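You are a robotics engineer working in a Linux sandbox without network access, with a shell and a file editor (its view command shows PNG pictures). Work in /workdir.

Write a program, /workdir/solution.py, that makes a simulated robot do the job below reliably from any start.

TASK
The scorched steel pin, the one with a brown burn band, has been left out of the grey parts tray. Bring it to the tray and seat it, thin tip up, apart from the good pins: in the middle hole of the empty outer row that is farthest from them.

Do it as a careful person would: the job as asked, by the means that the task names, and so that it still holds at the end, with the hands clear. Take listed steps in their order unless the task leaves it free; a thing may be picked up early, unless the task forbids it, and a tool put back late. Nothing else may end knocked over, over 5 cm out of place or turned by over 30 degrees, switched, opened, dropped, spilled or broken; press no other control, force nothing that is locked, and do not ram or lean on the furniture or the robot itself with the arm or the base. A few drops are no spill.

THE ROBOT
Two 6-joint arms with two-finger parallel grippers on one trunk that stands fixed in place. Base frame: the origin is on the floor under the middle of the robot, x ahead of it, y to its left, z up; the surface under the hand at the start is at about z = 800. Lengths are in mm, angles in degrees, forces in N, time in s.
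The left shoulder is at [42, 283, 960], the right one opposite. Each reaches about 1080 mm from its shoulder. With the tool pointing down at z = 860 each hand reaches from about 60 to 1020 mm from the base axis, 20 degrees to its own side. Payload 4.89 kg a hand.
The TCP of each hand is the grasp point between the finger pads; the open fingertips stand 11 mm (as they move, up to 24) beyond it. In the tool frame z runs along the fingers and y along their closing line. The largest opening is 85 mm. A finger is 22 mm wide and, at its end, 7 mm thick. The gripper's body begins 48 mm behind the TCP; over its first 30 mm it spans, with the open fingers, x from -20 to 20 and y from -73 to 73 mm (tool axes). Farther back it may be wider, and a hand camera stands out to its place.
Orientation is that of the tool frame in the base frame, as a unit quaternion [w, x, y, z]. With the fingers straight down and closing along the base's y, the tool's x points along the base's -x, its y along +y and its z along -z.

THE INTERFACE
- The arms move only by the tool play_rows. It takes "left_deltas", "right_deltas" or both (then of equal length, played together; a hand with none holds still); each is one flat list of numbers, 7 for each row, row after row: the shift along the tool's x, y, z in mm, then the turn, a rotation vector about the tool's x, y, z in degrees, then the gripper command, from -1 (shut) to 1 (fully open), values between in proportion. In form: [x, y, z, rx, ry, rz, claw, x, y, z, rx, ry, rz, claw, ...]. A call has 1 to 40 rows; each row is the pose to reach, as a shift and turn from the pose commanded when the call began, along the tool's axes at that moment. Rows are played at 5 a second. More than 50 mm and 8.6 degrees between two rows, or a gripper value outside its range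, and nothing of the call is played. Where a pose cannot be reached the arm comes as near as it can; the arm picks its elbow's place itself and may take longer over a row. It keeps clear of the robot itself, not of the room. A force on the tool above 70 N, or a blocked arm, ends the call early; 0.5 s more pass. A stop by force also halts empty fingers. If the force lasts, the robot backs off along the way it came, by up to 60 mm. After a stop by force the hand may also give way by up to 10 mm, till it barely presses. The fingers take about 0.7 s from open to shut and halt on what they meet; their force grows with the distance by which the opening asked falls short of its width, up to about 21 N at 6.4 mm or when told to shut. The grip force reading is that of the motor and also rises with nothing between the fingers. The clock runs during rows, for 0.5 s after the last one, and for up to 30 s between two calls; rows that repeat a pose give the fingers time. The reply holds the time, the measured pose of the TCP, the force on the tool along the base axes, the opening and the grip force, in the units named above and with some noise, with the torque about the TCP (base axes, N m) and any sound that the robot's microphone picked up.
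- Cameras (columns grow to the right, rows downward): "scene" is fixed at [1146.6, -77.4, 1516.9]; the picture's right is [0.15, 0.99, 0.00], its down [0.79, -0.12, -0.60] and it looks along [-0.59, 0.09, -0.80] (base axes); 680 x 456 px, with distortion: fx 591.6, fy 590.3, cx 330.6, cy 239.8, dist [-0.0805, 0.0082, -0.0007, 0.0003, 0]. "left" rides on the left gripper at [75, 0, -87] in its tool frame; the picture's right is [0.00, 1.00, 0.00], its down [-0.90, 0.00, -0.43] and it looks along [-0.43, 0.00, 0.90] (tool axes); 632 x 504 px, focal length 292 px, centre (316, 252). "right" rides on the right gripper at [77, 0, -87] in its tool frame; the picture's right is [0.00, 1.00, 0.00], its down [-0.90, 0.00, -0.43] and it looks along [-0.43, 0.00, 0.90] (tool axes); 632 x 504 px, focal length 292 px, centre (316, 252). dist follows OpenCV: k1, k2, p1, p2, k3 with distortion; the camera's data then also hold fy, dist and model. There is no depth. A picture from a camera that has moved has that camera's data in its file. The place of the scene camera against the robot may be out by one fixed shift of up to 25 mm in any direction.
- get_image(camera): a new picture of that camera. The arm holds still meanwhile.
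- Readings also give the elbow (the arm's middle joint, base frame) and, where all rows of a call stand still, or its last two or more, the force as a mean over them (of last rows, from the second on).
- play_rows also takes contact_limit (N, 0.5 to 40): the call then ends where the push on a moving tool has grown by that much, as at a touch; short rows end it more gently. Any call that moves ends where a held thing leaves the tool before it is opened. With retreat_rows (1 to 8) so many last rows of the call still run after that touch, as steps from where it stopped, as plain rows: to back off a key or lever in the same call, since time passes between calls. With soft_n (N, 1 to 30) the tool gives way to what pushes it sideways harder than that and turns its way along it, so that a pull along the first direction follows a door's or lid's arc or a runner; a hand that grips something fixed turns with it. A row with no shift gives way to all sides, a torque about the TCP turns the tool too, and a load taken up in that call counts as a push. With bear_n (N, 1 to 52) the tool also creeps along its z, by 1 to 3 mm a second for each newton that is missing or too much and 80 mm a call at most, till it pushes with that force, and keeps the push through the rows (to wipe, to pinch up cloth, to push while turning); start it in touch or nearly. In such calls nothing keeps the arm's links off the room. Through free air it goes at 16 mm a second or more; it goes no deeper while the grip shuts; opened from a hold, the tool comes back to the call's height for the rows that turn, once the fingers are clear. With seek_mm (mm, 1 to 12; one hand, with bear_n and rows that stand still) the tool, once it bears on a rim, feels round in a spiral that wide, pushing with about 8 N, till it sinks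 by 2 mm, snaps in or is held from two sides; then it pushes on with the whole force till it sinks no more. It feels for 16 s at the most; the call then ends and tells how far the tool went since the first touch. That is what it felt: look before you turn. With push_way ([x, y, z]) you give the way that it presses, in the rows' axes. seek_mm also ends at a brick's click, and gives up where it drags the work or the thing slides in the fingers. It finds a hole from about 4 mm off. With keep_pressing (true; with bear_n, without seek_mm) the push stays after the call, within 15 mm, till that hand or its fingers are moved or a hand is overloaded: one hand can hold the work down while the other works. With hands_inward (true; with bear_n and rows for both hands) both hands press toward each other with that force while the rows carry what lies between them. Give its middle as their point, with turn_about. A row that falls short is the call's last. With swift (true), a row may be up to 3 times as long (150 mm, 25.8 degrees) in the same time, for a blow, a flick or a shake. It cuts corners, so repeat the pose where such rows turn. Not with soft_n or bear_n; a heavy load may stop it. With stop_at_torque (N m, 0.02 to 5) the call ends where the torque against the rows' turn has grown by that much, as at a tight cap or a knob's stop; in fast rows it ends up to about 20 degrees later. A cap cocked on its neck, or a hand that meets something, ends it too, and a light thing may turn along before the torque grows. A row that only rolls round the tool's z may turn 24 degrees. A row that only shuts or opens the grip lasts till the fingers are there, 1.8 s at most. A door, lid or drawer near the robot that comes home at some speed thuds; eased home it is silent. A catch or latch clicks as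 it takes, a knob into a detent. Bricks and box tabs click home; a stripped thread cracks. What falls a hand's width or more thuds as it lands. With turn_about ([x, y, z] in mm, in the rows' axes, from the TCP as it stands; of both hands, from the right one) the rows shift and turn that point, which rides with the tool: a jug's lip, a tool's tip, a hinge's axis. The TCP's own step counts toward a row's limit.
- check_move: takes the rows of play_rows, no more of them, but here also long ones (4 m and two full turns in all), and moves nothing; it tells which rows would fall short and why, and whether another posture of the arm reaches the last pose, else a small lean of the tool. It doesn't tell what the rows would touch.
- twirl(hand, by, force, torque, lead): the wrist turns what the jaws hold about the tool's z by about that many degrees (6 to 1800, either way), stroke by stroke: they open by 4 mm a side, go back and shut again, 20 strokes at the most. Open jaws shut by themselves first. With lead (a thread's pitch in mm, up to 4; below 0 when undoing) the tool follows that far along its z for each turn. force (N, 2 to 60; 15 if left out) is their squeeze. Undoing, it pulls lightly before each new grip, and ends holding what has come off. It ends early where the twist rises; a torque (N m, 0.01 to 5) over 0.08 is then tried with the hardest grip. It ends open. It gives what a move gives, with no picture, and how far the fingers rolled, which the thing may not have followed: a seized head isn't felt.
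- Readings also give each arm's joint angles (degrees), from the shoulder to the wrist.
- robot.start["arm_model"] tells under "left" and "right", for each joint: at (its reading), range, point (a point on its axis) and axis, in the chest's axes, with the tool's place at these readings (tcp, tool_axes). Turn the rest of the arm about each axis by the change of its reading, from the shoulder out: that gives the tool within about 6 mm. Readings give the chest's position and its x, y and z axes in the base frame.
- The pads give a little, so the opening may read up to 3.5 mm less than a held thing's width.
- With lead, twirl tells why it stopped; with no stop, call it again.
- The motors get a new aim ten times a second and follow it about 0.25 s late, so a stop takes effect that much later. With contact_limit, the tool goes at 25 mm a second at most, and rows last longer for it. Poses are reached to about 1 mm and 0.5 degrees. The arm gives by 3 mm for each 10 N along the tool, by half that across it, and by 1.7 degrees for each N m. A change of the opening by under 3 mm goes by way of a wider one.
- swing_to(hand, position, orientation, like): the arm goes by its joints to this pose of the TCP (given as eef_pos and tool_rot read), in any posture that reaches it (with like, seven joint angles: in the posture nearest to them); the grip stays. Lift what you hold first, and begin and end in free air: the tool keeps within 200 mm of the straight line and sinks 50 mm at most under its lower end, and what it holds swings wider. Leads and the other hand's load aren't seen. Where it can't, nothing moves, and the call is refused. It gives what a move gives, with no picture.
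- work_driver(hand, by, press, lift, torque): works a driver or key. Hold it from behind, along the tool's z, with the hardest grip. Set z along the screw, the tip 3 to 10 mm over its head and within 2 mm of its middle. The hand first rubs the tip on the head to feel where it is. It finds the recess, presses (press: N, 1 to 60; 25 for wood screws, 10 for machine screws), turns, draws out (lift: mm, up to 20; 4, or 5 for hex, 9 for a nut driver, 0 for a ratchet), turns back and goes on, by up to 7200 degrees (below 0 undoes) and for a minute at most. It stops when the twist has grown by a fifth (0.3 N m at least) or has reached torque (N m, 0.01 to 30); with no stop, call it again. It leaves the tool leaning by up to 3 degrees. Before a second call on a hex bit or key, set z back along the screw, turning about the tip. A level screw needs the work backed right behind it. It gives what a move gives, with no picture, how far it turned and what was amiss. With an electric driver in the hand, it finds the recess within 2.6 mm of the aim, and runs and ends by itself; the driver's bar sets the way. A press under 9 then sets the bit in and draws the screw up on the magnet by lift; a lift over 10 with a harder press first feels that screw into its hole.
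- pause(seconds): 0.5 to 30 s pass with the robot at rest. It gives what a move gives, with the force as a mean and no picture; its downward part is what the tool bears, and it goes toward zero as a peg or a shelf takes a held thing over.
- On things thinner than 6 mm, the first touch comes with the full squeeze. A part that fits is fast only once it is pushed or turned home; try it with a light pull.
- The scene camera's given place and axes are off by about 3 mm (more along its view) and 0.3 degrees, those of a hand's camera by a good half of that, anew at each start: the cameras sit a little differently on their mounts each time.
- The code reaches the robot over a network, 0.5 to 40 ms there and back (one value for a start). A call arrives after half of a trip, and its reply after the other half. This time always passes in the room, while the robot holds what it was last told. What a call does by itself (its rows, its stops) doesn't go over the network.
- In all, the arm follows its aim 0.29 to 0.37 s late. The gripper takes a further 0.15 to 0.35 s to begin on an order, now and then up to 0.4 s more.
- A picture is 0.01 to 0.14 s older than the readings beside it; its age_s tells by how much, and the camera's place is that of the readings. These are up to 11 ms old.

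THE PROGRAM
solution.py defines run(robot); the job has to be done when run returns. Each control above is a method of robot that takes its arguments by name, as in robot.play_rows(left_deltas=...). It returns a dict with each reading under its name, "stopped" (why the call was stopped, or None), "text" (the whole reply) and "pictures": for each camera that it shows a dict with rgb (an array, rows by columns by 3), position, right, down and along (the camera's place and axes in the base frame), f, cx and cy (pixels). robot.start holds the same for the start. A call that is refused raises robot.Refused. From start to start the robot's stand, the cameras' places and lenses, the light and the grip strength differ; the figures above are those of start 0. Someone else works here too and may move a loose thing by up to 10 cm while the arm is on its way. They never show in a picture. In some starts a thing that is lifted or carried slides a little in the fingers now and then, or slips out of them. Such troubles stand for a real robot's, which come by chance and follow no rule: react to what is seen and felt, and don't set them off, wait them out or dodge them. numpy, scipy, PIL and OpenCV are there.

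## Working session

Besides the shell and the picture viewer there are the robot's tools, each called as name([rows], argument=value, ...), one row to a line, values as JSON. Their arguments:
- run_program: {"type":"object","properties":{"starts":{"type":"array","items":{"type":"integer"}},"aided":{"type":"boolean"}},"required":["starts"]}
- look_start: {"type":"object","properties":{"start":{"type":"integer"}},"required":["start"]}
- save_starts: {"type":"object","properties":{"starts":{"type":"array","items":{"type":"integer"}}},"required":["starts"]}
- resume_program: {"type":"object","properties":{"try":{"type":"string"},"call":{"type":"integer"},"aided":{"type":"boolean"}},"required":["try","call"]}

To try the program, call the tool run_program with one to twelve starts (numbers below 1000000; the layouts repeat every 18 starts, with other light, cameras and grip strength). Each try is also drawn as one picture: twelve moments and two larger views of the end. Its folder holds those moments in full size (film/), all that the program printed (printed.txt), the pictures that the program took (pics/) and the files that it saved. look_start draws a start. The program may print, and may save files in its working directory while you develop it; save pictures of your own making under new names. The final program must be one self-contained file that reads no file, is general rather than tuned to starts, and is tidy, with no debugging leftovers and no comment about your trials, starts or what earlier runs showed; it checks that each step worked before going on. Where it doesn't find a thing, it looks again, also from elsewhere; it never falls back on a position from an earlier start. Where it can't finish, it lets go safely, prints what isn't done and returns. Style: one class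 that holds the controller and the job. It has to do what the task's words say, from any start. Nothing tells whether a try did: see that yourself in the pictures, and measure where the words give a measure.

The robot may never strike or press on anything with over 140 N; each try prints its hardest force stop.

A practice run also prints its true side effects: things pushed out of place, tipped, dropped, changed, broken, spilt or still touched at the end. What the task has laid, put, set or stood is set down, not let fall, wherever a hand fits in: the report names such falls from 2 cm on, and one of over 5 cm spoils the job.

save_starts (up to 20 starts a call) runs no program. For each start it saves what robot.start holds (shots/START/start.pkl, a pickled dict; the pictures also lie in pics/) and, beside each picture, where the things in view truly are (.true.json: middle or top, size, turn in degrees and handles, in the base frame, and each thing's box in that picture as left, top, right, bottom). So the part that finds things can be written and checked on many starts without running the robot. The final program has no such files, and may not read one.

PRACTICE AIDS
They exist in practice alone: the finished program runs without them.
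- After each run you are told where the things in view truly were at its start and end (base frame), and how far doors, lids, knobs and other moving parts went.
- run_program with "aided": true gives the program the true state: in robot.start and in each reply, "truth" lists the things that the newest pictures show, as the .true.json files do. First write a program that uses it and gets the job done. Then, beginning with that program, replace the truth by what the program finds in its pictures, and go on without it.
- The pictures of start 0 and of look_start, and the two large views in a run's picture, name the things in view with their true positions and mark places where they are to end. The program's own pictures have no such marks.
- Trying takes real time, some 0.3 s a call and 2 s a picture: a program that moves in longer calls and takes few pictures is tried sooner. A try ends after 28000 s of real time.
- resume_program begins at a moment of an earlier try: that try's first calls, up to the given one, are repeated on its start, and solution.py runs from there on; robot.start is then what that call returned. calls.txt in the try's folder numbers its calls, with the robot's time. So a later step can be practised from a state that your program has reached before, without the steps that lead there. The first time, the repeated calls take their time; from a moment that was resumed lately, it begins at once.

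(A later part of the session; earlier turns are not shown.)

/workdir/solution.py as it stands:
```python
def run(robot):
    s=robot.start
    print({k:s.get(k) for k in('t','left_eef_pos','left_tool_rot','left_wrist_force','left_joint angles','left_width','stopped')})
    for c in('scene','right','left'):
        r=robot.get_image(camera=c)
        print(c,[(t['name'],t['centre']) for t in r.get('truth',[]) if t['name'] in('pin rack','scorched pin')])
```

View /workdir/dev/a.png

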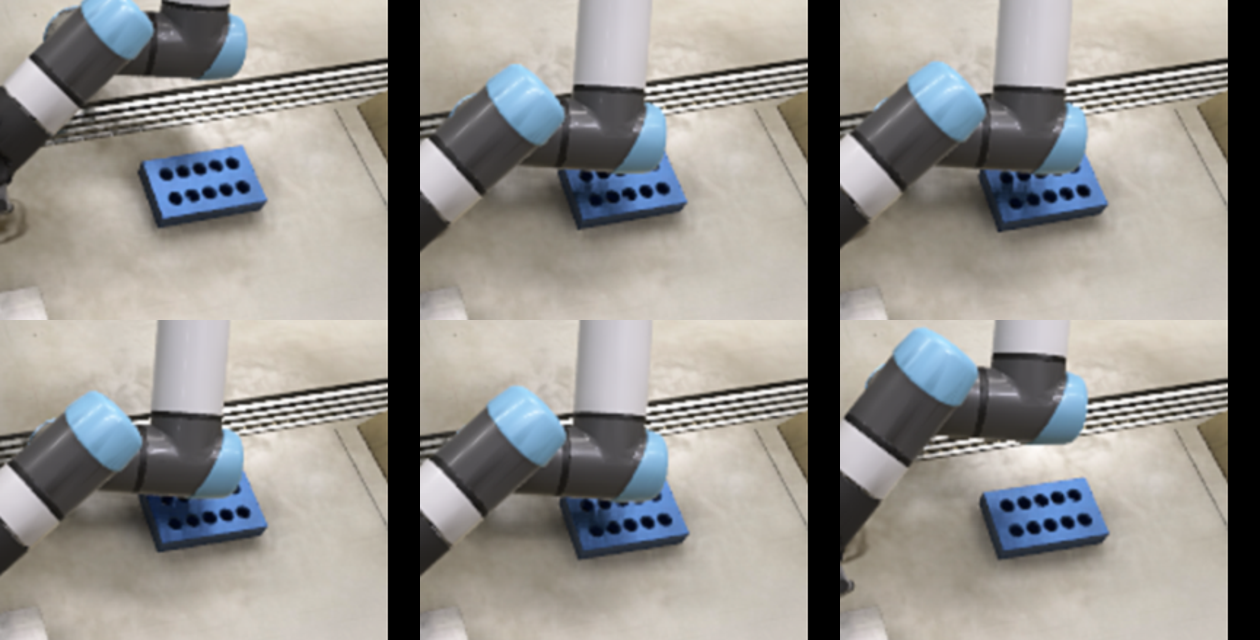

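resume_program(try="018_start408", call=26, aided=true)

```text
start 408: the program ran to its end; ended at 53 s after 3 calls; force stops 0; side effects: pin is still touched; blue rack is still touched; picture: runs/021_start408/film.png
truly, at the start (base frame, mm): scorched pin middle [798.0, 150.0, 806.0], turned -90.0 degrees; tray front row centre hole top [875.0, -126.0, 823.0], turned -89.0 degrees; pin rack middle [765.0, 270.0, 812.0], turned -90.0 degrees; sponge middle [420.0, -590.0, 816.0]
truly, at the end (base frame, mm): scorched pin middle [876.0, -126.0, 869.0], turned 26.0 degrees; tray front row centre hole top [875.0, -126.0, 823.0], turned -89.0 degrees; parts tray middle [1002.0, -119.0, 820.0], turned -89.0 degrees; steel pin middle [1066.0, -103.0, 855.0], turned 152.0 degrees; steel pin middle [1066.0, -123.0, 855.0], turned -171.0 degrees; steel pin middle [1065.0, -82.0, 855.0], turned 115.0 degrees; steel pin middle [1067.0, -143.0, 855.0], turned -134.0 degrees; steel pin middle [1098.0, -102.0, 855.0], turned 142.0 degrees; steel pin middle [1098.0, -122.0, 855.0], turned 179.0 degrees; steel pin middle [1098.0, -143.0, 855.0], turned -144.0 degrees; steel pin middle [1099.0, -163.0, 855.0], turned -107.0 degrees; steel pin middle [1099.0, -183.0, 855.0], turned -70.0 degrees; steel pin middle [1130.0, -122.0, 855.0], turned 169.0 degrees; steel pin middle [1130.0, -142.0, 855.0], turned -154.0 degrees; steel pin middle [1130.0, -162.0, 855.0], turned -117.0 degrees; steel pin middle [1131.0, -183.0, 855.0], turned -80.0 degrees
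{'t': 52.5, 'left_eef_pos': [865.9, -106.4, 878.0], 'left_tool_rot': [0.287, 0.704, -0.449, 0.47], 'left_wrist_force': [-2.3, -0.5, -1.9], 'left_joint angles': [14.8, 68.3, 0.0, 57.3, 182.5, 46.0, 154.5], 'left_width': 11.9, 'stopped': 'stopped in row 23 (left hand): the arm was blocked (forearm on something outside); the commanded pose is now the measured one'}
scene [('scorched pin', [876.0, -126.0, 869.0])]
right [('scorched pin', [876.0, -126.0, 869.0]), ('pin rack', [767.0, 269.0, 812.0])]
left [('scorched pin', [876.0, -126.0, 869.0])]
```

resume_program(try="018_start408", call=42, aided=true)

```text
start 408: the program ran to its end; ended at 77 s after 3 calls; force stops 0; side effects: pin is still touched; blue rack is still touched; picture: runs/022_start408/film.png
truly, at the start (base frame, mm): scorched pin middle [798.0, 150.0, 806.0], turned -90.0 degrees; tray front row centre hole top [875.0, -126.0, 823.0], turned -89.0 degrees; pin rack middle [765.0, 270.0, 812.0], turned -90.0 degrees; sponge middle [420.0, -590.0, 816.0]
truly, at the end (base frame, mm): scorched pin middle [885.0, -129.0, 878.0], turned 27.0 degrees; tray front row centre hole top [875.0, -126.0, 823.0], turned -89.0 degrees; parts tray middle [1002.0, -119.0, 820.0], turned -89.0 degrees; steel pin middle [1066.0, -103.0, 855.0], turned 152.0 degrees; steel pin middle [1066.0, -123.0, 855.0], turned -171.0 degrees; steel pin middle [1065.0, -82.0, 855.0], turned 115.0 degrees; steel pin middle [1067.0, -143.0, 855.0], turned -134.0 degrees; steel pin middle [1065.0, -62.0, 855.0], turned 78.0 degrees; steel pin middle [1098.0, -102.0, 855.0], turned 142.0 degrees; steel pin middle [1098.0, -122.0, 855.0], turned 179.0 degrees; steel pin middle [1097.0, -82.0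, 855.0], turned 105.0 degrees; steel pin middle [1098.0, -143.0, 855.0], turned -144.0 degrees; steel pin middle [1099.0, -163.0, 855.0], turned -107.0 degrees; steel pin middle [1099.0, -183.0, 855.0], turned -70.0 degrees; steel pin middle [1129.0, -101.0, 855.0], turned 132.0 degrees; steel pin middle [1130.0, -122.0, 855.0], turned 169.0 degrees
{'t': 77.3, 'left_eef_pos': [874.7, -109.3, 885.9], 'left_tool_rot': [0.285, 0.696, -0.447, 0.485], 'left_wrist_force': [0.2, -0.5, -1.2], 'left_joint angles': [14.9, 69.5, 0.0, 54.7, 183.4, 46.0, 155.3], 'left_width': 11.9, 'stopped': 'stopped in row 18 (left hand): the arm was blocked (forearm on something outside); the commanded pose is now the measured one'}
scene [('scorched pin', [885.0, -129.0, 878.0])]
right [('scorched pin', [885.0, -129.0, 878.0])]
left [('scorched pin', [885.0, -129.0, 878.0])]
```

resume_program(try="018_start408", call=46, aided=true)

```text
start 408: the program ran to its end; ended at 86 s after 3 calls; force stops 0; side effects: pin is still touched; picture: runs/023_start408/film.png
truly, at the start (base frame, mm): scorched pin middle [798.0, 150.0, 806.0], turned -90.0 degrees; tray front row centre hole top [875.0, -126.0, 823.0], turned -89.0 degrees; pin rack middle [765.0, 270.0, 812.0], turned -90.0 degrees; sponge middle [420.0, -590.0, 816.0]
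truly, at the end (base frame, mm): scorched pin middle [891.0, -129.0, 895.0], turned 27.0 degrees; tray front row centre hole top [875.0, -126.0, 823.0], turned -89.0 degrees; parts tray middle [1002.0, -119.0, 820.0], turned -89.0 degrees; steel pin middle [1066.0, -103.0, 855.0], turned 152.0 degrees; steel pin middle [1066.0, -123.0, 855.0], turned -171.0 degrees; steel pin middle [1065.0, -82.0, 855.0], turned 115.0 degrees; steel pin middle [1067.0, -143.0, 855.0], turned -134.0 degrees; steel pin middle [1065.0, -62.0, 855.0], turned 78.0 degrees; steel pin middle [1065.0, -42.0, 855.0], turned 41.0 degrees; steel pin middle [1098.0, -102.0, 855.0], turned 142.0 degrees; steel pin middle [1098.0, -122.0, 855.0], turned 179.0 degrees; steel pin middle [1097.0, -82.0, 855.0], turned 105.0 degrees; steel pin middle [1098.0, -143.0, 855.0], turned -144.0 degrees; steel pin middle [1097.0, -61.0, 855.0], turned 68.0 degrees; steel pin middle [1099.0, -163.0, 855.0], turned -107.0 degrees; steel pin middle [1099.0, -183.0, 855.0], turned -70.0 degrees
{'t': 85.4, 'left_eef_pos': [880.1, -109.3, 903.2], 'left_tool_rot': [0.279, 0.686, -0.449, 0.5], 'left_wrist_force': [0.0, -0.4, -1.1], 'left_joint angles': [14.8, 69.2, 0.0, 53.5, 184.1, 46.2, 155.2], 'left_width': 11.9, 'stopped': 'stopped in row 11 (left hand): the arm was blocked (forearm on something outside); the commanded pose is now the measured one'}
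scene [('scorched pin', [891.0, -129.0, 895.0])]
right [('scorched pin', [891.0, -129.0, 895.0])]
left [('scorched pin', [891.0, -129.0, 895.0])]
```

```bash
cd /workdir && cp solution_clean.py solution.py && wc -l solution_clean.py && sed -n 1,420p solution_clean.py
```

```text
1169 solution_clean.py
"""Seat the scorched pin, thin tip up, in the parts tray's outer row farthest from the good pins.

The left hand grips the lying pin with a lean, so that it can turn the pin upright and still stay
above the tray. A pin that lies awkwardly is first laid down in the open. Lengths are in mm and
angles in degrees. A step that fails raises RuntimeError, and the job goes on from a fresh look.
"""
from types import SimpleNamespace

import cv2
import numpy as np
from scipy.optimize import least_squares
from scipy.spatial.transform import Rotation

UP = np.array([0.0, 0.0, 1.0])

# The room: the bench's rough height, where things are looked for, and the doorway the arm keeps to.
BENCH_Z = 800.0
WORK_AREA = np.array([[480.0, -400.0], [1250.0, 460.0]])
DOORWAY_X, DOORWAY_Y = 570.0, (-370.0, 480.0)

# The pin, measured along its axis from the blunt foot.
PIN_RADIUS, BAND_RADIUS, TIP_RADIUS = 6.0, 5.6, 2.15
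FOOT_BEVEL, BAND_FROM, BAND_TO, TIP_FROM, TIP_TO, PIN_LENGTH = 1.2, 29.0, 42.0, 47.0, 64.4, 65.0
BAND_MIDDLE = (BAND_FROM + BAND_TO) / 2

# The tray: ROWS rows of COLUMNS chamfered holes in a plate with two handles.
ROWS, COLUMNS, ROW_PITCH, COLUMN_PITCH = 9, 13, 31.75, 20.32
PITCHES = np.array([ROW_PITCH, COLUMN_PITCH])
TRAY_HEIGHT, HOLE_DEPTH, CHAMFER = 39.0, 16.0, 2.2
PLATE_HALF, HANDLES_HALF = np.array([142.5, 179.0]), np.array([72.0, 217.0])

# The blue rack beside the pin.
RACK_HALF, RACK_HEIGHT = np.array([62.0, 37.0]), 25.0

# The grip for seating: the fingers' lean on the lying pin, the place on it, and the pads' reach past its axis.
GRIP_LEAN, GRIP_ALONG, GRIP_DEPTH = 30.0, 36.5, 5.3

# The fingers: half a pad's width, their openings, and by how much they open to let go of a lying pin.
PAD_HALF, FULL_OPENING, PICK_OPENING, RELEASE_GAP = 11.0, 85.0, 32.0, 14.0

# How far short of a grip the hand stops for a last look.
HOVER = 42.0

MAX_ATTEMPTS = 30


def unit(vector):
    return vector / np.maximum(np.linalg.norm(vector, axis=-1, keepdims=True), 1e-9)


def heading(angle):
    """Level unit vectors at the given angles from the base's x."""
    angle = np.radians(angle)
    return np.stack([np.cos(angle), np.sin(angle), np.zeros_like(angle)], axis=-1)


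def level_axes(yaw):
    return heading(np.array([yaw, yaw + 90.0]))


def bearing(vector):
    return float(np.degrees(np.arctan2(vector[1], vector[0])))


def rotation(vector):
    """The matrix of a rotation vector in degrees."""
    return cv2.Rodrigues(np.radians(np.asarray(vector, float)))[0]


def rotation_vector(matrix):
    return Rotation.from_matrix(matrix).as_rotvec(degrees=True)


def turn_between(one, other):
    """The least turn that takes one direction to the other."""
    return rotation(unit(np.cross(one, other)) * np.degrees(np.arccos(np.clip(one @ other, -1.0, 1.0))))


def grid_of(*ranges):
    return np.stack(np.meshgrid(*ranges, indexing="ij"), axis=-1).reshape(-1, len(ranges))


def band_of(pin):
    return pin.foot + BAND_MIDDLE * pin.axis


def hand_axes(azimuth, lean, roll=0.0):
    """Fingers leaning from straight down toward the azimuth; at roll 0 the camera is underneath."""
    return Rotation.from_euler("ZYZ", [azimuth, 180.0 - lean, roll], degrees=True).as_matrix()


def finger_reach(opening):
    """How far the fingertips stand beyond the TCP; their linkage swings them forward as they shut."""
    return float(np.sqrt(57.15 ** 2 - (opening / 2 - 4.6) ** 2)) - 32.8


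def in_work_area(points):
    return np.all((points[..., :2] > WORK_AREA[0]) & (points[..., :2] < WORK_AREA[1]), axis=-1)


def box_distance(box, points):
    """Level distance of points from an upright box, negative within its outline."""
    local = np.abs((points - box.middle) @ level_axes(box.yaw).T) - box.half
    return np.linalg.norm(np.maximum(local, 0), axis=-1) + np.minimum(local.max(axis=-1), 0)


class PinSeater:
    """The controller and the job."""

    def __init__(self, robot):
        self.robot = robot
        self.setbacks = (RuntimeError, ValueError, robot.Refused)
        self.state = robot.start
        self.aim = {hand: self.pose(hand) for hand in ("left", "right")}
        self.opening = FULL_OPENING
        self.bench_z = BENCH_Z
        self.tray = None
        self.tray_lost = True
        self.rack = None
        self.held = None
        self.last_seen = None
        self.tried_grips = []
        self.picture_shifts = []

        model, chest = robot.start["arm_model"]["left"], np.array(robot.start["chest position"])
        turning = [index for index, (low, high) in enumerate(model["range"]) if high > low]
        self.arm = SimpleNamespace(
            home=np.array(model["at"])[turning], limits=np.array(model["range"])[turning],
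            points=np.array(model["point"])[turning] + chest, axes=unit(np.array(model["axis"])[turning]),
            tcp=np.array(model["tcp"]) + chest, tool=np.array(model["tool_axes"]).T)
        place, axes = self.pose()
        camera = robot.start["pictures"]["left"]
        self.camera_place = axes.T @ (camera["position"] - place)
        self.camera_sight = axes.T @ unit(np.array(camera["along"]) - 0.25 * np.array(camera["down"]))
        self.update_rack(self.view_of(camera, FULL_OPENING))

    # ---------------------------------------------------------------- the job

    def run(self):
        for _ in range(MAX_ATTEMPTS):
            try:
                if self.attempt():
                    self.withdraw()
                    print("The scorched pin is seated, tip up, in the middle of the outer row.")
                    return
            except self.setbacks as setback:
                print(f"Setback: {setback}")
                self.let_go()
        self.withdraw()
        print("Not done: the scorched pin is not seated in the tray.")

    def attempt(self):
        """Take the job on from how things stand. Returns whether the pin is seen to be seated."""
        if self.tray_lost:
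            self.make_room()
            self.find_tray()
        pin = self.find_pin()
        if pin.standing and np.linalg.norm((pin.foot - self.tray.origin)[:2]) < 8 and self.is_seated():
            return True
        if not self.pick_up(pin).for_seating:
            self.lay_down()
            return False
        self.turn_upright()
        self.check_before_seating()
        self.insert()
        self.release()
        if not self.is_seated():
            raise RuntimeError("the pin doesn't show seated in its hole")
        return True

    def make_room(self):
        """Draw the idle hand back from the doorway, and the working hand away from its side wall."""
        self.move(np.minimum(self.pose("right")[0], [DOORWAY_X - 100, -250, np.inf]), hand="right")
        self.move(np.minimum(self.pose()[0], [np.inf, DOORWAY_Y[1] - 250, np.inf]))

    def find_tray(self):
        for x, y, z, azimuth in ((860, -90, 190, -15), (880, -110, 160, -25), (810, -30, 220, -20),
                                 (900, -40, 200, -5), (780, -120, 190, -20), (860, 80, 220, 0)):
            place, axes = np.array([x, y, self.bench_z + z], float), hand_axes(azimuth, 30)
            if self.try_travel(place, axes):
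                tray = self.spot_tray(self.look())
                if tray is not None:
                    self.tray, self.tray_lost = tray, False
                    return
        raise RuntimeError("the tray's empty outer row wasn't found")

    def find_pin(self):
        """The pin as seen from close by; other cameras and other places are tried until it shows."""
        for place, distance in self.places_to_look():
            pin = None
            for _ in range(3):
                pin = self.spot_pin(self.look(), pin) if self.go_look_at(place, distance) else None
                if pin is None:
                    break
                self.last_seen = band_of(pin)
                if distance < 250 and np.linalg.norm(band_of(pin) - place) < 45:
                    return pin
                place, distance = band_of(pin), 200
        raise RuntimeError("the scorched pin wasn't found")

    def places_to_look(self):
        if self.last_seen is None:
            pictures = self.robot.start["pictures"]
            views = (self.view_of(pictures[name], None if name == "scene" else FULL_OPENING)
                     for name in ("left", "scene", "right"))
        else:
            yield self.last_seen, 220
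            yield self.last_seen, 340
            views = (self.look(name) for name in ("scene", "right"))
        for view in views:
            pin = self.spot_pin(view)
            if pin is not None:
                yield band_of(pin), 200
        grid = grid_of((600, 720, 840, 960, 1080), (-240, -80, 80, 240), [self.bench_z])
        around = self.tray.origin if self.last_seen is None else self.last_seen
        for place in grid[np.argsort(np.linalg.norm(grid - around, axis=1))]:
            yield place, 260

    def go_look_at(self, point, distance):
        """Bring the hand camera to that distance from the point, looking down as steeply as reach allows."""
        ahead = bearing(point - self.arm.points[0])
        for lean in (5, 20, 35, 50):
            for azimuth in (0.0, ahead, ahead - 30):
                axes = hand_axes(azimuth, lean)
                place = point - axes @ (self.camera_place + distance * self.camera_sight)
                if self.is_free(place - 10 * UP, axes, FULL_OPENING) and self.try_travel(place, axes, FULL_OPENING):
                    return True
        return False

    # ---------------------------------------------------------------- picking up and laying down

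    def pick_up(self, pin):
        """Grip the pin, looking again at each stage of the approach, and lift it. Returns the grip used."""
        pin, grip = self.hover_over(pin)
        pin = self.close_in(pin, grip)
        place, axes = self.pose()
        self.set_opening(grip.width - 12)
        if abs(self.state["left_width"] - grip.width + 0.7) > 2.5:
            self.set_opening(grip.opening)
            raise RuntimeError("the fingers didn't close on the pin as planned")
        foot, axis = self.as_held(pin, grip, place, axes)
        self.held = SimpleNamespace(foot=foot, axis=axis, width=self.state["left_width"],
                                    level_axes=hand_axes(0, GRIP_LEAN) if pin.standing else axes)
        self.tried_grips = []
        if not pin.standing:
            self.slide_clear()
        self.move(self.pose()[0] + (35 * pin.axis if pin.standing else 25 * UP), step=8)
        return grip

    @staticmethod
    def as_held(pin, grip, place, axes):
        """The pin's foot and axis in the tool's frame once the pads have shut and swung it into line with them."""
        gripped, axis = axes.T @ (pin.foot + grip.along * pin.axis - place), axes.T @ pin.axis
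        if grip.width < PIN_LENGTH:
            gripped, axis = gripped * [1, 0, 1], unit(axis * [1, 0, 1])
        return gripped - grip.along * axis, axis

    def hover_over(self, pin):
        """Bring the open hand to just short of a grip, following the pin if it has been moved. Returns both."""
        grip = None
        for _ in range(5):
            grip = self.choose_grip(pin, grip)
            reached = self.try_travel(grip.place + HOVER * grip.way, grip.axes, grip.opening)
            seen = self.spot_pin(self.look(fingers_as_marks=True), pin) if reached else None
            if seen is None:
                self.tried_grips.append((band_of(pin), grip.rank))
                raise RuntimeError("the pin is no longer where it was seen" if reached else "no way leads to the pin")
            self.last_seen = band_of(seen)
            if np.linalg.norm(seen.foot - pin.foot) > 8 or seen.axis @ pin.axis < 0.995:
                grip = None
            elif (refined := self.choose_grip(seen, grip)).rank == grip.rank:
                self.tried_grips.append((band_of(seen), grip.rank))
                return seen, refined
            else:
                grip = refined
            pin = seen
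        raise RuntimeError("the pin doesn't lie still")

    def grips(self, pin):
        """Ways to grip the pin, the best first. The first ones are fit for seating it, the others for moving it."""
        def grip(axes, along, opening, for_seating=False, width=2 * PIN_RADIUS, aside=0.0):
            place = pin.foot + along * pin.axis - axes @ self.pad_point(axes, width, pin.standing, aside)
            return SimpleNamespace(place=place, axes=axes, way=-axes[:, 2] if pin.standing else UP, along=along,
                                   width=width, opening=opening, for_seating=for_seating)

        if pin.standing:
            tilt = turn_between(UP, pin.axis)
            return [grip(tilt @ hand_axes(azimuth, 90 - GRIP_LEAN, 180), GRIP_ALONG, PICK_OPENING, True)
                    for azimuth in (-55, -40, -70, -20, 0, 25, -90, 50)]
        azimuth, openings, rolls = bearing(-pin.axis), (PICK_OPENING, 22.0), (0, 180)
        leans = (0, 15, -15, 30, -30, 45, -45, 60, -60)
        seating = [grip(hand_axes(azimuth, GRIP_LEAN), GRIP_ALONG, opening, True) for opening in openings]
        across = [grip(hand_axes(azimuth, lean, roll), along, opening)
                  for lean in leans for along in (22.0, 36.0, 6.0) for opening in openings for roll in rolls]
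        by_the_ends = [grip(hand_axes(azimuth + 90, lean, roll), PIN_LENGTH / 2, 76.0, width=PIN_LENGTH, aside=aside)
                       for aside in (0.0, -0.65, 0.65) for lean in leans for roll in rolls]
        askew = [grip(hand_axes(azimuth + skew, lean, roll), along, opening + abs(skew) / 2)
                 for along, opening in ((24.0, 40.0), (24.0, 22.0), (38.0, 32.0), (9.0, 32.0))
                 for skew in (25, -25, 45, -45) for lean in leans for roll in rolls]
        by_the_tip = [grip(hand_axes(azimuth, lean, roll), (TIP_FROM + TIP_TO) / 2, 18.0, width=2 * TIP_RADIUS)
                      for lean in leans for roll in rolls]
        return seating + across + by_the_ends + askew + by_the_tip

    def choose_grip(self, pin, earlier=None):
        """The best grip that has room and hasn't been tried here in vain; the earlier one if it still fits."""
        tried = {rank for band, rank in self.tried_grips if np.linalg.norm(band - band_of(pin)) < 20}
        options = list(enumerate(self.grips(pin)))
        for margin in (3.0, -1.0):
            for rank, grip in ([options[earlier.rank]] if earlier else []) + options:
                axes, opening = grip.axes, grip.opening
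                fits = (rank not in tried and self.is_free(grip.place + HOVER * grip.way, axes, opening) and all(
                    self.is_free(grip.place + back * grip.way, axes, opening, margin=margin) for back in (3, 20)))
                if fits and (grip.for_seating or any(self.resting_poses(
                        axes, *self.as_held(pin, grip, grip.place, axes), grip.width + RELEASE_GAP))):
                    grip.rank = rank
                    return grip
        self.tried_grips = []
        raise RuntimeError("the hand has no room to grip the pin where it lies")

    @staticmethod
    def pad_point(axes, width, standing, aside=0.0):
        """The pads' point (tool frame) that meets the pin's axis, such that their lowest corner clears the bench."""
        slope = hand_axes(0, GRIP_LEAN)[2] if standing else axes[2]
        span = min(2.5 / max(abs(slope[0]), 0.1), PAD_HALF)
        x = aside * span - np.sign(slope[0]) * (PAD_HALF - span)
        return np.array([x, 0.0, finger_reach(width) + (GRIP_DEPTH - (PAD_HALF - abs(x)) * abs(slope[0])) / slope[2]])

    def close_in(self, pin, grip):
        """Set the open fingers round the pin, feeling for what it lies on. Returns the pin as seen from there."""
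        self.settle(grip.place + HOVER * grip.way, grip.axes, 1.0)
        if self.move(grip.place + (0 if pin.standing else 5) * grip.way, step=5, contact_limit=4):
            raise RuntimeError("the fingers met something on their way to the pin")
        height = grip.place[2]
        if not pin.standing:
            if not self.move(grip.place - 12 * UP, step=1, contact_limit=3):
                raise RuntimeError("the fingers felt nothing under the pin")
            swing = (finger_reach(grip.width) - finger_reach(grip.opening)) * -grip.axes[2, 2]
            height = self.pose()[0][2] + swing + PIN_RADIUS - GRIP_DEPTH
            pin.foot = pin.foot + (height - grip.place[2]) * UP
            self.move(np.append(grip.place[:2], height + 0.5))
        view = self.look(fingers_as_marks=True)
        seen = self.refit_pin(view, self.best_pose_near(view, pin))
        if seen.match < 0.5 or np.linalg.norm(band_of(seen) - band_of(pin)) > 7:
            raise RuntimeError("the pin doesn't show between the fingers")
        self.settle(np.append((grip.place + seen.foot + grip.along * (seen.axis - pin.axis) - pin.foot)[:2], height),
                    grip.axes, 0.7)
        return seen

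    def slide_clear(self):
        """Draw a pin that lies against or partly under something out into the open before lifting it."""
        pin = self.held_pin()
        points = pin.foot + np.linspace(0, PIN_LENGTH, 6)[:, None] * pin.axis
        ways = heading(np.arange(0, 360, 15.0))
        if self.clearance(points + 12 * UP).min() > 9:
            return
        for length in range(10, 80, 10):
            gaps = [self.clearance(points + 12 * UP + length * way).min() for way in ways]
            if max(gaps) > 12:
                if self.move(self.pose()[0] + UP + length * ways[np.argmax(gaps)], step=4, contact_limit=8):
                    raise RuntimeError("the pin is caught on something")
                return

    def open_spots(self):
        """Places on the bench in front of the tray on the working hand's side, the farthest from the goal first."""
        inward, sideways = level_axes(self.tray.yaw)
        spots = np.array([self.tray.origin - 105 * inward + aside * np.sign(sideways[1]) * sideways
                          for aside in (235, 180, 120, 60)])
        spots[:, 2] = self.bench_z
        return spots[self.clearance(spots + 30 * UP) > 29]

    def resting_poses(self, axes, foot, axis, opening):
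        """Poses that lay a pin, held level with these axes, in the open; first those with its tip toward the robot."""
        lying = bearing(-axes @ axis)
        for azimuths in ((-10, -35, 15), (lying, lying + 30, lying - 30)):
            for spot in self.open_spots():
                for azimuth in azimuths:
                    turned = rotation((azimuth - lying) * UP) @ axes
                    place = spot + PIN_RADIUS * UP - turned @ (foot + PIN_LENGTH / 2 * axis)
                    if all(self.is_free(place + rise * UP, turned, opening, with_pin=False) for rise in (8, 40)):
                        yield place, turned

    def lay_down(self):
        held = self.held
        for place, axes in self.resting_poses(held.level_axes, held.foot, held.axis, held.width + RELEASE_GAP):
            if self.try_travel(place + 22 * UP, axes):
                break
        else:
            raise RuntimeError("there is no room to lay the pin down")
        if not self.move(place + 5 * UP, step=3, contact_limit=3):
            self.move(place - 12 * UP, step=1, contact_limit=3)
        self.held = None
        self.set_opening(held.width + RELEASE_GAP)
        self.move(self.pose()[0] + 40 * UP, step=10)

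    def let_go(self):
        """After a setback: lay the pin down if it is still held, and lift the hand clear."""
        try:
            if self.held is not None:
                self.move(self.pose()[0] + 25 * UP, step=8)
                self.lay_down()
                return
        except self.setbacks as setback:
            print(f"Setback: {setback}")
        try:
            if self.held is not None:
                self.move(self.pose()[0] - 150 * UP, step=4, contact_limit=3)
                self.held = None
            self.set_opening(max(self.state["left_width"] + 12 * (self.opening < 22), 22))
            self.move(self.pose()[0] + 50 * UP, step=10)
        except self.setbacks as setback:
            print(f"Setback: {setback}")

    def withdraw(self):
        place, axes = self.pose()
        try:
            self.move(np.array([min(place[0], DOORWAY_X + 180), place[1], max(place[2], self.bench_z + 200)]), axes)
        except self.setbacks as setback:
            print(f"The hand didn't withdraw fully: {setback}")

    # ---------------------------------------------------------------- seating
```

```bash
cd /workdir && sed -n 420,820p solution_clean.py
```

```text
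    # ---------------------------------------------------------------- seating

    def held_pin(self):
        place, axes = self.pose()
        return SimpleNamespace(foot=place + axes @ self.held.foot, axis=axes @ self.held.axis)

    def upright_pose(self, foot, azimuth):
        """The hand's pose that holds the pin upright with its foot there."""
        axes = hand_axes(azimuth, 90 - GRIP_LEAN, 180)
        axes = turn_between(axes @ self.held.axis, UP) @ axes
        return foot - axes @ self.held.foot, axes

    def seating_azimuth(self):
        """Fingers nearly along the row, where the camera sees the tip against the plain plate."""
        for angle in (-65, -55, -45, -30, 0, 30, 55):
            azimuth = self.tray.yaw + angle
            axes = hand_axes(azimuth, 90 - GRIP_LEAN, 180)
            place = self.tray.origin + (GRIP_ALONG - HOLE_DEPTH) * UP - axes @ self.pad_point(axes, 12.0, True)
            if all(self.is_free(place + rise * UP, axes, 26.0, with_pin=False) for rise in (4, 40)):
                return azimuth
        raise RuntimeError("the goal hole is out of reach")

    def measure_held_pin(self, view):
        """Note how the pin now sits in the fingers, and whether it can still be seated from that grip."""
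        place, axes = self.pose()
        expected = self.held_pin()
        pin = self.fit_held_pin(view, expected, axes[:, 1])
        if pin.match < 0.55:
            raise RuntimeError("the pin doesn't show properly in the fingers")
        ends = [self.project(view, p.foot + np.outer([0, PIN_LENGTH], p.axis)) for p in (expected, pin)]
        share = 1.0 if np.abs(ends[1] - ends[0]).max() > 2.0 else 0.5
        self.held.foot = self.held.foot + share * axes.T @ (pin.foot - expected.foot)
        self.held.axis = unit(self.held.axis + share * axes.T @ (pin.axis - expected.axis))
        lowest_corner = np.array([-PAD_HALF, 0.0, finger_reach(12.0)])
        lean = np.degrees(np.arctan2(-self.held.axis[2], self.held.axis[0]))
        if (lowest_corner - self.held.foot) @ self.held.axis < 11 or abs(lean - GRIP_LEAN) > 12:
            raise RuntimeError("the pin has slid too far in the fingers")

    def turn_upright(self):
        """Turn the pin tip up while carrying it toward the goal, low over the open bench."""
        for spot in self.open_spots()[::-1]:
            for azimuth in (self.seating_azimuth(), -45, -30):
                if self.try_travel(*self.upright_pose(spot + 15 * UP, azimuth)):
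                    return
        raise RuntimeError("there is no room to turn the pin upright")

    def check_before_seating(self):
        """Look how the pin sits in the fingers and whether the tray is still there, if need be from nearer by."""
        view = self.look()
        self.measure_held_pin(view)
        if not view.shows_tray:
            before = self.tray.origin - 65 * heading(self.tray.yaw) + 14 * UP
            self.travel(*self.upright_pose(before, self.seating_azimuth()))
            self.sight_pin_and_tray()

    def sight_pin_and_tray(self):
        view = self.look()
        self.measure_held_pin(view)
        if not view.shows_tray:
            self.tray_lost = True
            raise RuntimeError("the tray doesn't show where it was found")

    def line_up(self, azimuth):
        """Hold the pin's foot just over the goal, judging both from the same picture."""
        for _ in range(4):
            self.sight_pin_and_tray()
            pin = self.held_pin()
            if np.linalg.norm((pin.foot - self.tray.origin)[:2]) < 1.0 and pin.axis[2] > np.cos(np.radians(1.5)):
                return
            self.settle(*self.upright_pose(self.tray.origin + 7 * UP, azimuth), 0.9)

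    def depth(self):
        return self.tray.origin[2] - self.held_pin().foot[2]

    def insert(self):
        """Lower the pin to the hole's floor; where it lands on the rim, line up again and feel for the hole."""
        azimuth = self.seating_azimuth()
        self.travel(*self.upright_pose(self.tray.origin + 11 * UP, azimuth))
        for feel in (False, False, True, True):
            self.line_up(azimuth)
            bottom = self.pose()[0] - (HOLE_DEPTH + 5 - self.depth()) * UP
            touched = self.move(bottom, step=1.2, contact_limit=6)
            if feel and self.depth() < 8:
                place, axes = self.pose()
                self.play([(place, axes)] * 2, bear_n=10, seek_mm=4, push_way=(axes.T @ -UP).tolist())
            if touched and 5 < self.depth() < HOLE_DEPTH - 2.5:
                self.move(np.append(self.pose()[0][:2], bottom[2]), step=1.0, contact_limit=10, soft_n=3)
            if self.depth() > 9:
                return
            self.move(self.pose()[0] + (self.depth() + 8) * UP, step=3)
        raise RuntimeError("the pin didn't go into the hole")

    def release(self):
        self.last_seen = self.tray.origin + (BAND_MIDDLE - HOLE_DEPTH) * UP
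        self.held = None
        self.set_opening(PICK_OPENING)
        place, axes = self.pose()
        self.move(place - 35 * axes[:, 2] + 3 * UP, step=8)

    def is_seated(self):
        """Look whether the pin stands free, tip up, on the floor of the goal hole."""
        axes = hand_axes(self.seating_azimuth(), 90 - GRIP_LEAN, 180)
        for back in (70, 45):
            self.travel(self.tray.origin + 35 * UP - back * axes[:, 2], axes, PICK_OPENING)
            view = self.look()
            if view.shows_tray:
                seated = SimpleNamespace(foot=self.tray.origin - HOLE_DEPTH * UP, axis=UP)
                pin = self.fit_pin(view, seated, heading(0.0), (4, 0.5, 0.5), (1.5, 1.5))
                if pin.match > 0.55 and np.linalg.norm(pin.foot - seated.foot) < 3.5:
                    return True
        return False

    # ---------------------------------------------------------------- moving

    def pose(self, hand="left"):
        w, x, y, z = self.state[f"{hand}_tool_rot"]
        return np.array(self.state[f"{hand}_eef_pos"], float), Rotation.from_quat([x, y, z, w]).as_matrix()

    def origin_of_rows(self, hand):
        """Rows count from the measured pose, unless the arm has fallen short of its last aim."""
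        (place, axes), (aim_place, aim_axes) = self.pose(hand), self.aim[hand]
        near = np.linalg.norm(place - aim_place) < 8 and np.linalg.norm(rotation_vector(axes.T @ aim_axes)) < 3
        return (place, axes) if near else (aim_place, aim_axes)

    def play(self, poses, hand="left", **options):
        """Play the poses as rows. Returns whether a touch that was asked for ended them."""
        claw = 2 * self.opening / FULL_OPENING - 1 if hand == "left" else 1.0
        for first in range(0, len(poses), 40):
            place, axes = self.origin_of_rows(hand)
            rows = [[*axes.T @ (p - place), *rotation_vector(axes.T @ a), claw] for p, a in poses[first:first + 40]]
            self.state = self.robot.play_rows(**{f"{hand}_deltas": np.ravel(rows).tolist()}, **options)
            stopped = self.state["stopped"]
            self.aim[hand] = self.pose(hand) if stopped or "bear_n" in options else poses[first + len(rows) - 1]
            if self.held is not None:
                self.check_grip(stopped or "")
            if stopped and not options:
                raise RuntimeError(stopped)
            if stopped:
                return True
        return False

    def check_grip(self, stopped):
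        """Notice from the opening and the robot's report whether the pin has gone or hangs by its thin tip alone."""
        held, width = self.held, self.state["left_width"]
        self.last_seen = band_of(self.held_pin())
        if width < max(2.5, held.width - 10) or "left the tool" in stopped:
            self.held = None
            self.last_seen[2] = self.bench_z
            raise RuntimeError("the pin slipped out of the fingers")
        if width < held.width - 4:
            held.foot, held.width = held.foot - (TIP_FROM + 8 - GRIP_ALONG) * held.axis, width
            raise RuntimeError("the pin has slid too far in the fingers")

    def follow(self, waypoints, step=30.0, hand="left", **options):
        """Go in straight lines through the waypoints. Returns whether a touch that was asked for ended the move."""
        place, axes = self.origin_of_rows(hand)
        poses = []
        for next_place, next_axes in waypoints:
            shift, swing = next_place - place, rotation_vector(axes.T @ next_axes)
            count = int(np.ceil(max(np.linalg.norm(shift) / step, np.linalg.norm(swing) / 7.5, 0.1)))
            poses += [(place + shift * k / count, axes @ rotation(swing * k / count)) for k in range(1, count + 1)]
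            place, axes = next_place, next_axes
        if self.play(poses + poses[-1:], hand, **options):
            return True
        reached_place, reached_axes = self.pose(hand)
        if np.linalg.norm(reached_place - place) > 8 or np.linalg.norm(rotation_vector(axes.T @ reached_axes)) > 3:
            raise RuntimeError("the arm fell short of its aim")
        return False

    def move(self, place, axes=None, hand="left", **options):
        return self.follow([(place, self.pose(hand)[1] if axes is None else axes)], hand=hand, **options)

    def settle(self, place, axes, tolerance):
        """A short move, repeated until the hand is there."""
        for _ in range(3):
            at_place, at_axes = self.pose()
            if np.linalg.norm(at_place - place) < tolerance and np.linalg.norm(rotation_vector(at_axes.T @ axes)) < 0.7:
                return
            self.move(place, axes, step=8)

    def set_opening(self, opening):
        self.opening = float(np.clip(opening, 0.0, FULL_OPENING))
        self.play([self.origin_of_rows("left")] * 5)

    def travel(self, place, axes, opening=None):
        if not self.try_travel(place, axes, opening):
            raise RuntimeError("there is no free way for the arm")

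    def try_travel(self, place, axes, opening=None):
        """Go to a pose, rising over things only as far as needed. Returns whether there was a free way."""
        start_place, start_axes = self.pose()
        opening = self.opening if opening is None else opening
        widest = max(opening, self.state["left_width"])
        step = 30.0 if self.held is None else 20.0
        if not self.is_free(place, axes, opening):
            return False
        top = max(start_place[2], place[2])
        for level in (-np.inf, top, top + 20, top + 50, top + 100, top + 180):
            ends = [(np.append(p[:2], max(p[2], level)), a) for p, a in ((start_place, start_axes), (place, axes))]
            way = self.way_between(*ends, widest, step)
            if way is not None:
                if level > start_place[2] + 1:
                    self.move(*ends[0], step=step)
                self.opening = opening
                self.follow(way + [(place, axes)], step)
                return True
        return False

    def way_between(self, start, end, opening, step):
        """Poses from start to end, turning as the joints' ranges allow, or None if something is in the way."""
        first, last = self.joints_for(*start, margin=0.0), self.joints_for(*end, margin=0.0)
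        if first is None or last is None:
            return None
        count = int(np.ceil(max(np.linalg.norm(end[0] - start[0]) / (0.9 * step), np.abs(last - first).max() / 6, 1)))
        for straight in (True, False):
            way = []
            for share in np.arange(1, count + 1) / count:
                joints = first + share * (last - first)
                place, axes = self.forward(joints)[:2]
                if straight:
                    place = start[0] + share * (end[0] - start[0])
                if not self.is_free(place, axes, opening, seed=joints):
                    break
                way.append((place, axes))
            else:
                return way[:-1] + [end]
        return None

    # ---------------------------------------------------------------- the arm and what is in its way

    def forward(self, joints):
        """The tool's pose at these joint angles, with a point on each joint's axis and that axis."""
        turned, shift, points, axes = np.eye(3), np.zeros(3), [], []
        for point, axis, angle in zip(self.arm.points, self.arm.axes, joints - self.arm.home):
            points.append(turned @ point + shift)
            axes.append(turned @ axis)
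            turned = turned @ rotation(axis * angle)
            shift = points[-1] - turned @ point
        return turned @ self.arm.tcp + shift, turned @ self.arm.tool, np.array(points), np.array(axes)

    def joints_for(self, place, axes, seed=None, margin=4.0):
        """Joint angles for a pose in the arm's starting posture, clear of limits and singular poses, or None."""
        joints = np.array(self.arm.home if seed is None else seed)
        for _ in range(40):
            at_place, at_axes, points, spins = self.forward(joints)
            miss = np.concatenate([place - at_place, 200 * np.radians(rotation_vector(axes @ at_axes.T))])
            if np.linalg.norm(miss) < 0.2:
                if seed is None:
                    joints[5] = (joints[5] + 180) % 360 - 180
                inside = np.all((joints > self.arm.limits[:, 0] + margin) & (joints < self.arm.limits[:, 1] - margin))
                return joints if inside and joints[2] > 4 * margin and abs(joints[4] - 90) < 85 - 4 * margin else None
            jacobian = np.vstack([np.cross(spins, at_place - points).T, 200 * spins.T])
            change = np.degrees(jacobian.T @ np.linalg.solve(jacobian @ jacobian.T + 25 * np.eye(6), miss))
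            joints += change * min(1.0, 15 / np.abs(change).max())
        return None

    def plate(self):
        return SimpleNamespace(middle=self.hole_at(self.tray, ((ROWS - 1) / 2, 0)), yaw=self.tray.yaw,
                               half=PLATE_HALF, top=self.tray.origin[2])

    def obstacles(self):
        boxes = [SimpleNamespace(middle=np.array([DOORWAY_X + 1000, y + 1000 * np.sign(y), 0]), yaw=0.0,
                                 half=np.array([1000, 1000]), top=3000.0) for y in DOORWAY_Y]
        if self.rack is not None:
            boxes.append(self.rack)
        if self.tray is not None:
            plate, first = self.plate(), self.tray.first_filled_row
            boxes += [plate, SimpleNamespace(middle=plate.middle, yaw=plate.yaw, half=HANDLES_HALF, top=plate.top),
                      SimpleNamespace(middle=self.hole_at(self.tray, ((first + ROWS - 1) / 2, 0)), yaw=plate.yaw,
                                      half=np.array([(ROWS - first) * ROW_PITCH, COLUMNS * COLUMN_PITCH]) / 2,
                                      top=plate.top + PIN_LENGTH - HOLE_DEPTH + 5)]
        return boxes

    def clearance(self, points, margin=0.0):
        """Each point's distance from the bench and from the things on it, widened by the margin."""
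        gaps = points[:, 2] - self.bench_z
        for box in self.obstacles():
            beside, above = box_distance(box, points) - margin, points[:, 2] - box.top
            gaps = np.minimum(gaps, np.hypot(np.maximum(beside, 0), np.maximum(above, 0))
                              + np.minimum(np.maximum(beside, above), 0))
        return gaps

    @staticmethod
    def hand_shape(opening):
        """Balls (x, y, z in the tool's frame, radius) that cover the fingers, the body, the camera and the wrist."""
        tip, half = finger_reach(opening), opening / 2
        balls = [(x, side * (half + y), tip - back, 2.0) for x in (-PAD_HALF, 0, PAD_HALF) for side in (-1, 1)
                 for y, back in ((0, 0), (7, 0), (12, 6), (13, 14), (13, 26), (15, 38), (27, 50))]
        balls += [(x, side * y, z, 5.0) for x in (-19, 19) for side in (-1, 1)
                  for y, z in ((half + 30, -40), (68, -55), (68, -75), (30, -50))]
        balls += [(x, y, z, 4.0) for x in (-60, 62, 102) for y in (-20, 0, 20) for z in (-75, -118)]
        return np.array(balls + [(0, 0, z, 48.0) for z in (-110, -150, -195, -240, -260)])

    def is_free(self, place, axes, opening=None, with_pin=True, seed=None, margin=0.0):
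        """Whether the arm reaches the pose with the hand, the held pin and its links clear of things."""
        balls = self.hand_shape(self.state["left_width"] if opening is None else opening)
        if with_pin and self.held is not None:
            balls = np.vstack([balls, [(*self.held.foot + s * self.held.axis, 9.0) for s in (5, 25, 45, 62)]])
        if np.any(self.clearance(place + balls[:, :3] @ axes.T, margin) < balls[:, 3]):
            return False
        joints = self.joints_for(place, axes, seed, 4.0 if seed is None else 2.0)
        if joints is None:
            return False
        points = self.forward(joints)[2]
        links = np.vstack([np.linspace(points[2], points[3], 6), np.linspace(points[3], points[4], 3),
                           np.linspace(points[4], points[5], 3), points[3] + 20 * unit(points[3] - points[4]),
                           points[4] - 20 * unit(points[5] - points[4])])
        return bool(np.all(self.clearance(links) > 60))

    # ---------------------------------------------------------------- pictures

    def look(self, camera="left", fingers_as_marks=False):
        picture = self.robot.get_image(camera=camera)["pictures"][camera]
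        view = self.view_of(picture, None if camera == "scene" else self.state[f"{camera}_width"])
        if camera == "left":
            if fingers_as_marks:
                self.sight_fingertips(view)
            if self.picture_shifts:
                view.centre += np.median(self.picture_shifts, axis=0)
            self.update_rack(view)
            view.shows_tray = self.tray is not None and self.update_tray(view)
        return view

    def sight_fingertips(self, view):
        """Note how far the fingertips show from where they should: the camera sits a little off on its mount."""
        place, axes = self.pose()
        half, tip = view.opening / 2, finger_reach(view.opening)
        offsets = np.arange(-12, 12.1, 0.25)

        def darkening(marks, way, shift):
            pixels = self.project(view, place + np.array(marks) @ axes.T) + shift + offsets[:, None, None] * way
            drop = (self.sample(view.tone, pixels - way) - self.sample(view.tone, pixels + way)).mean(axis=1)
            return offsets[np.argmax(drop)] * way, drop.max()

        down, clarity = darkening([(9.8, side * (half + y), tip) for side in (-1, 1) for y in (1.5, 3, 4.5)],
                                  np.array([0.0, 1.0]), 0.0)
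        sides = [darkening([(x, side * half, tip) for x in (7, 4, 1, -2, -5)], np.array([side, 0.0]), down)
                 for side in (-1, 1)]
        if min(clarity, sides[0][1], sides[1][1]) > 0.15 and abs(sides[0][0][0] - sides[1][0][0]) < 4.5:
            self.picture_shifts.append(down + (sides[0][0] + sides[1][0]) / 2)

    @staticmethod
    def view_of(picture, opening=None):
        """A picture with maps of its brightness and brownness; opening is that of a hand camera's fingers."""
        rgb = cv2.GaussianBlur(picture["rgb"].astype(np.float32), (0, 0), 0.6)
        light = rgb.mean(axis=2)
        return SimpleNamespace(
            light=light, tone=np.log(light + 8.0), opening=opening,
            brown=np.log((rgb[..., 0] + 12.0) / (rgb[..., 2] + 12.0)),
            place=np.array(picture["position"], float),
            axes=np.array([picture["right"], picture["down"], picture["along"]], float),
            focal=np.array([picture["f"], picture.get("fy", picture["f"])], float),
            centre=np.array([picture["cx"], picture["cy"]], float),
            dist=np.array(picture.get("dist", np.zeros(5)), float))

    @staticmethod
    def project(view, points):
        """Pixels of base-frame points; those out of the lens's field land outside the picture."""
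        x, y, z = np.moveaxis((points - view.place) @ view.axes.T, -1, 0)
        z = np.maximum(z, 1e-3)
        x, y = np.clip(x / z, -1.3, 1.3), np.clip(y / z, -1.3, 1.3)
        if view.dist.any():
            k1, k2, p1, p2, k3 = view.dist
            r2 = x * x + y * y
            capped = np.minimum(r2, 0.8)
            gain = 1 + capped * (k1 + capped * (k2 + capped * k3))
            x, y = (x * gain + 2 * p1 * x * y + p2 * (r2 + 2 * x * x),
                    y * gain + 2 * p2 * x * y + p1 * (r2 + 2 * y * y))
        return np.stack([x, y], axis=-1) * view.focal + view.centre

    @staticmethod
    def on_level(view, pixels, z):
        """Where the pixels' rays meet the level z."""
        flat = ((pixels - view.centre) / view.focal).reshape(-1, 1, 2)
        flat = cv2.undistortPoints(flat, np.eye(3), view.dist).reshape(-1, 2)
        rays = np.column_stack([flat, np.ones(len(flat))]) @ view.axes
        return view.place + rays * ((z - view.place[2]) / np.minimum(rays[:, 2:], -1e-3))

    @staticmethod
    def sample(image, pixels):
        flat = pixels.reshape(-1, 2).astype(np.float32)
        table = np.resize(flat, (len(flat) // 1024 + 1, 1024, 2))
        values = cv2.remap(image, table, None, cv2.INTER_LINEAR, borderMode=cv2.BORDER_REPLICATE)
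        return values.ravel()[:len(flat)].reshape(pixels.shape[:-1])

    @staticmethod
    def in_sight(view, pixels):
        """Whether pixels lie in the picture and not on the camera's own gripper."""
        u, v = pixels[..., 0], pixels[..., 1]
        height, width = view.light.shape
        seen = (u > 1) & (u < width - 2) & (v > 1) & (v < height - 2)
        if view.opening is None:
            return seen
        aside, below = np.abs(u - view.centre[0]) - 1.15 * view.opening, v - view.centre[1]
        finger = (below > 18) & (aside > -3) & (aside < 50 + 3 * np.maximum(below - 75, 0))
        return seen & ~finger & (below < 178)

    @staticmethod
    def peaks(image, size, least, most):
        """(column, row) of the strongest local maxima."""
        rows, columns = np.nonzero((image >= cv2.dilate(image, np.ones((size, size)))) & (image > least))
```

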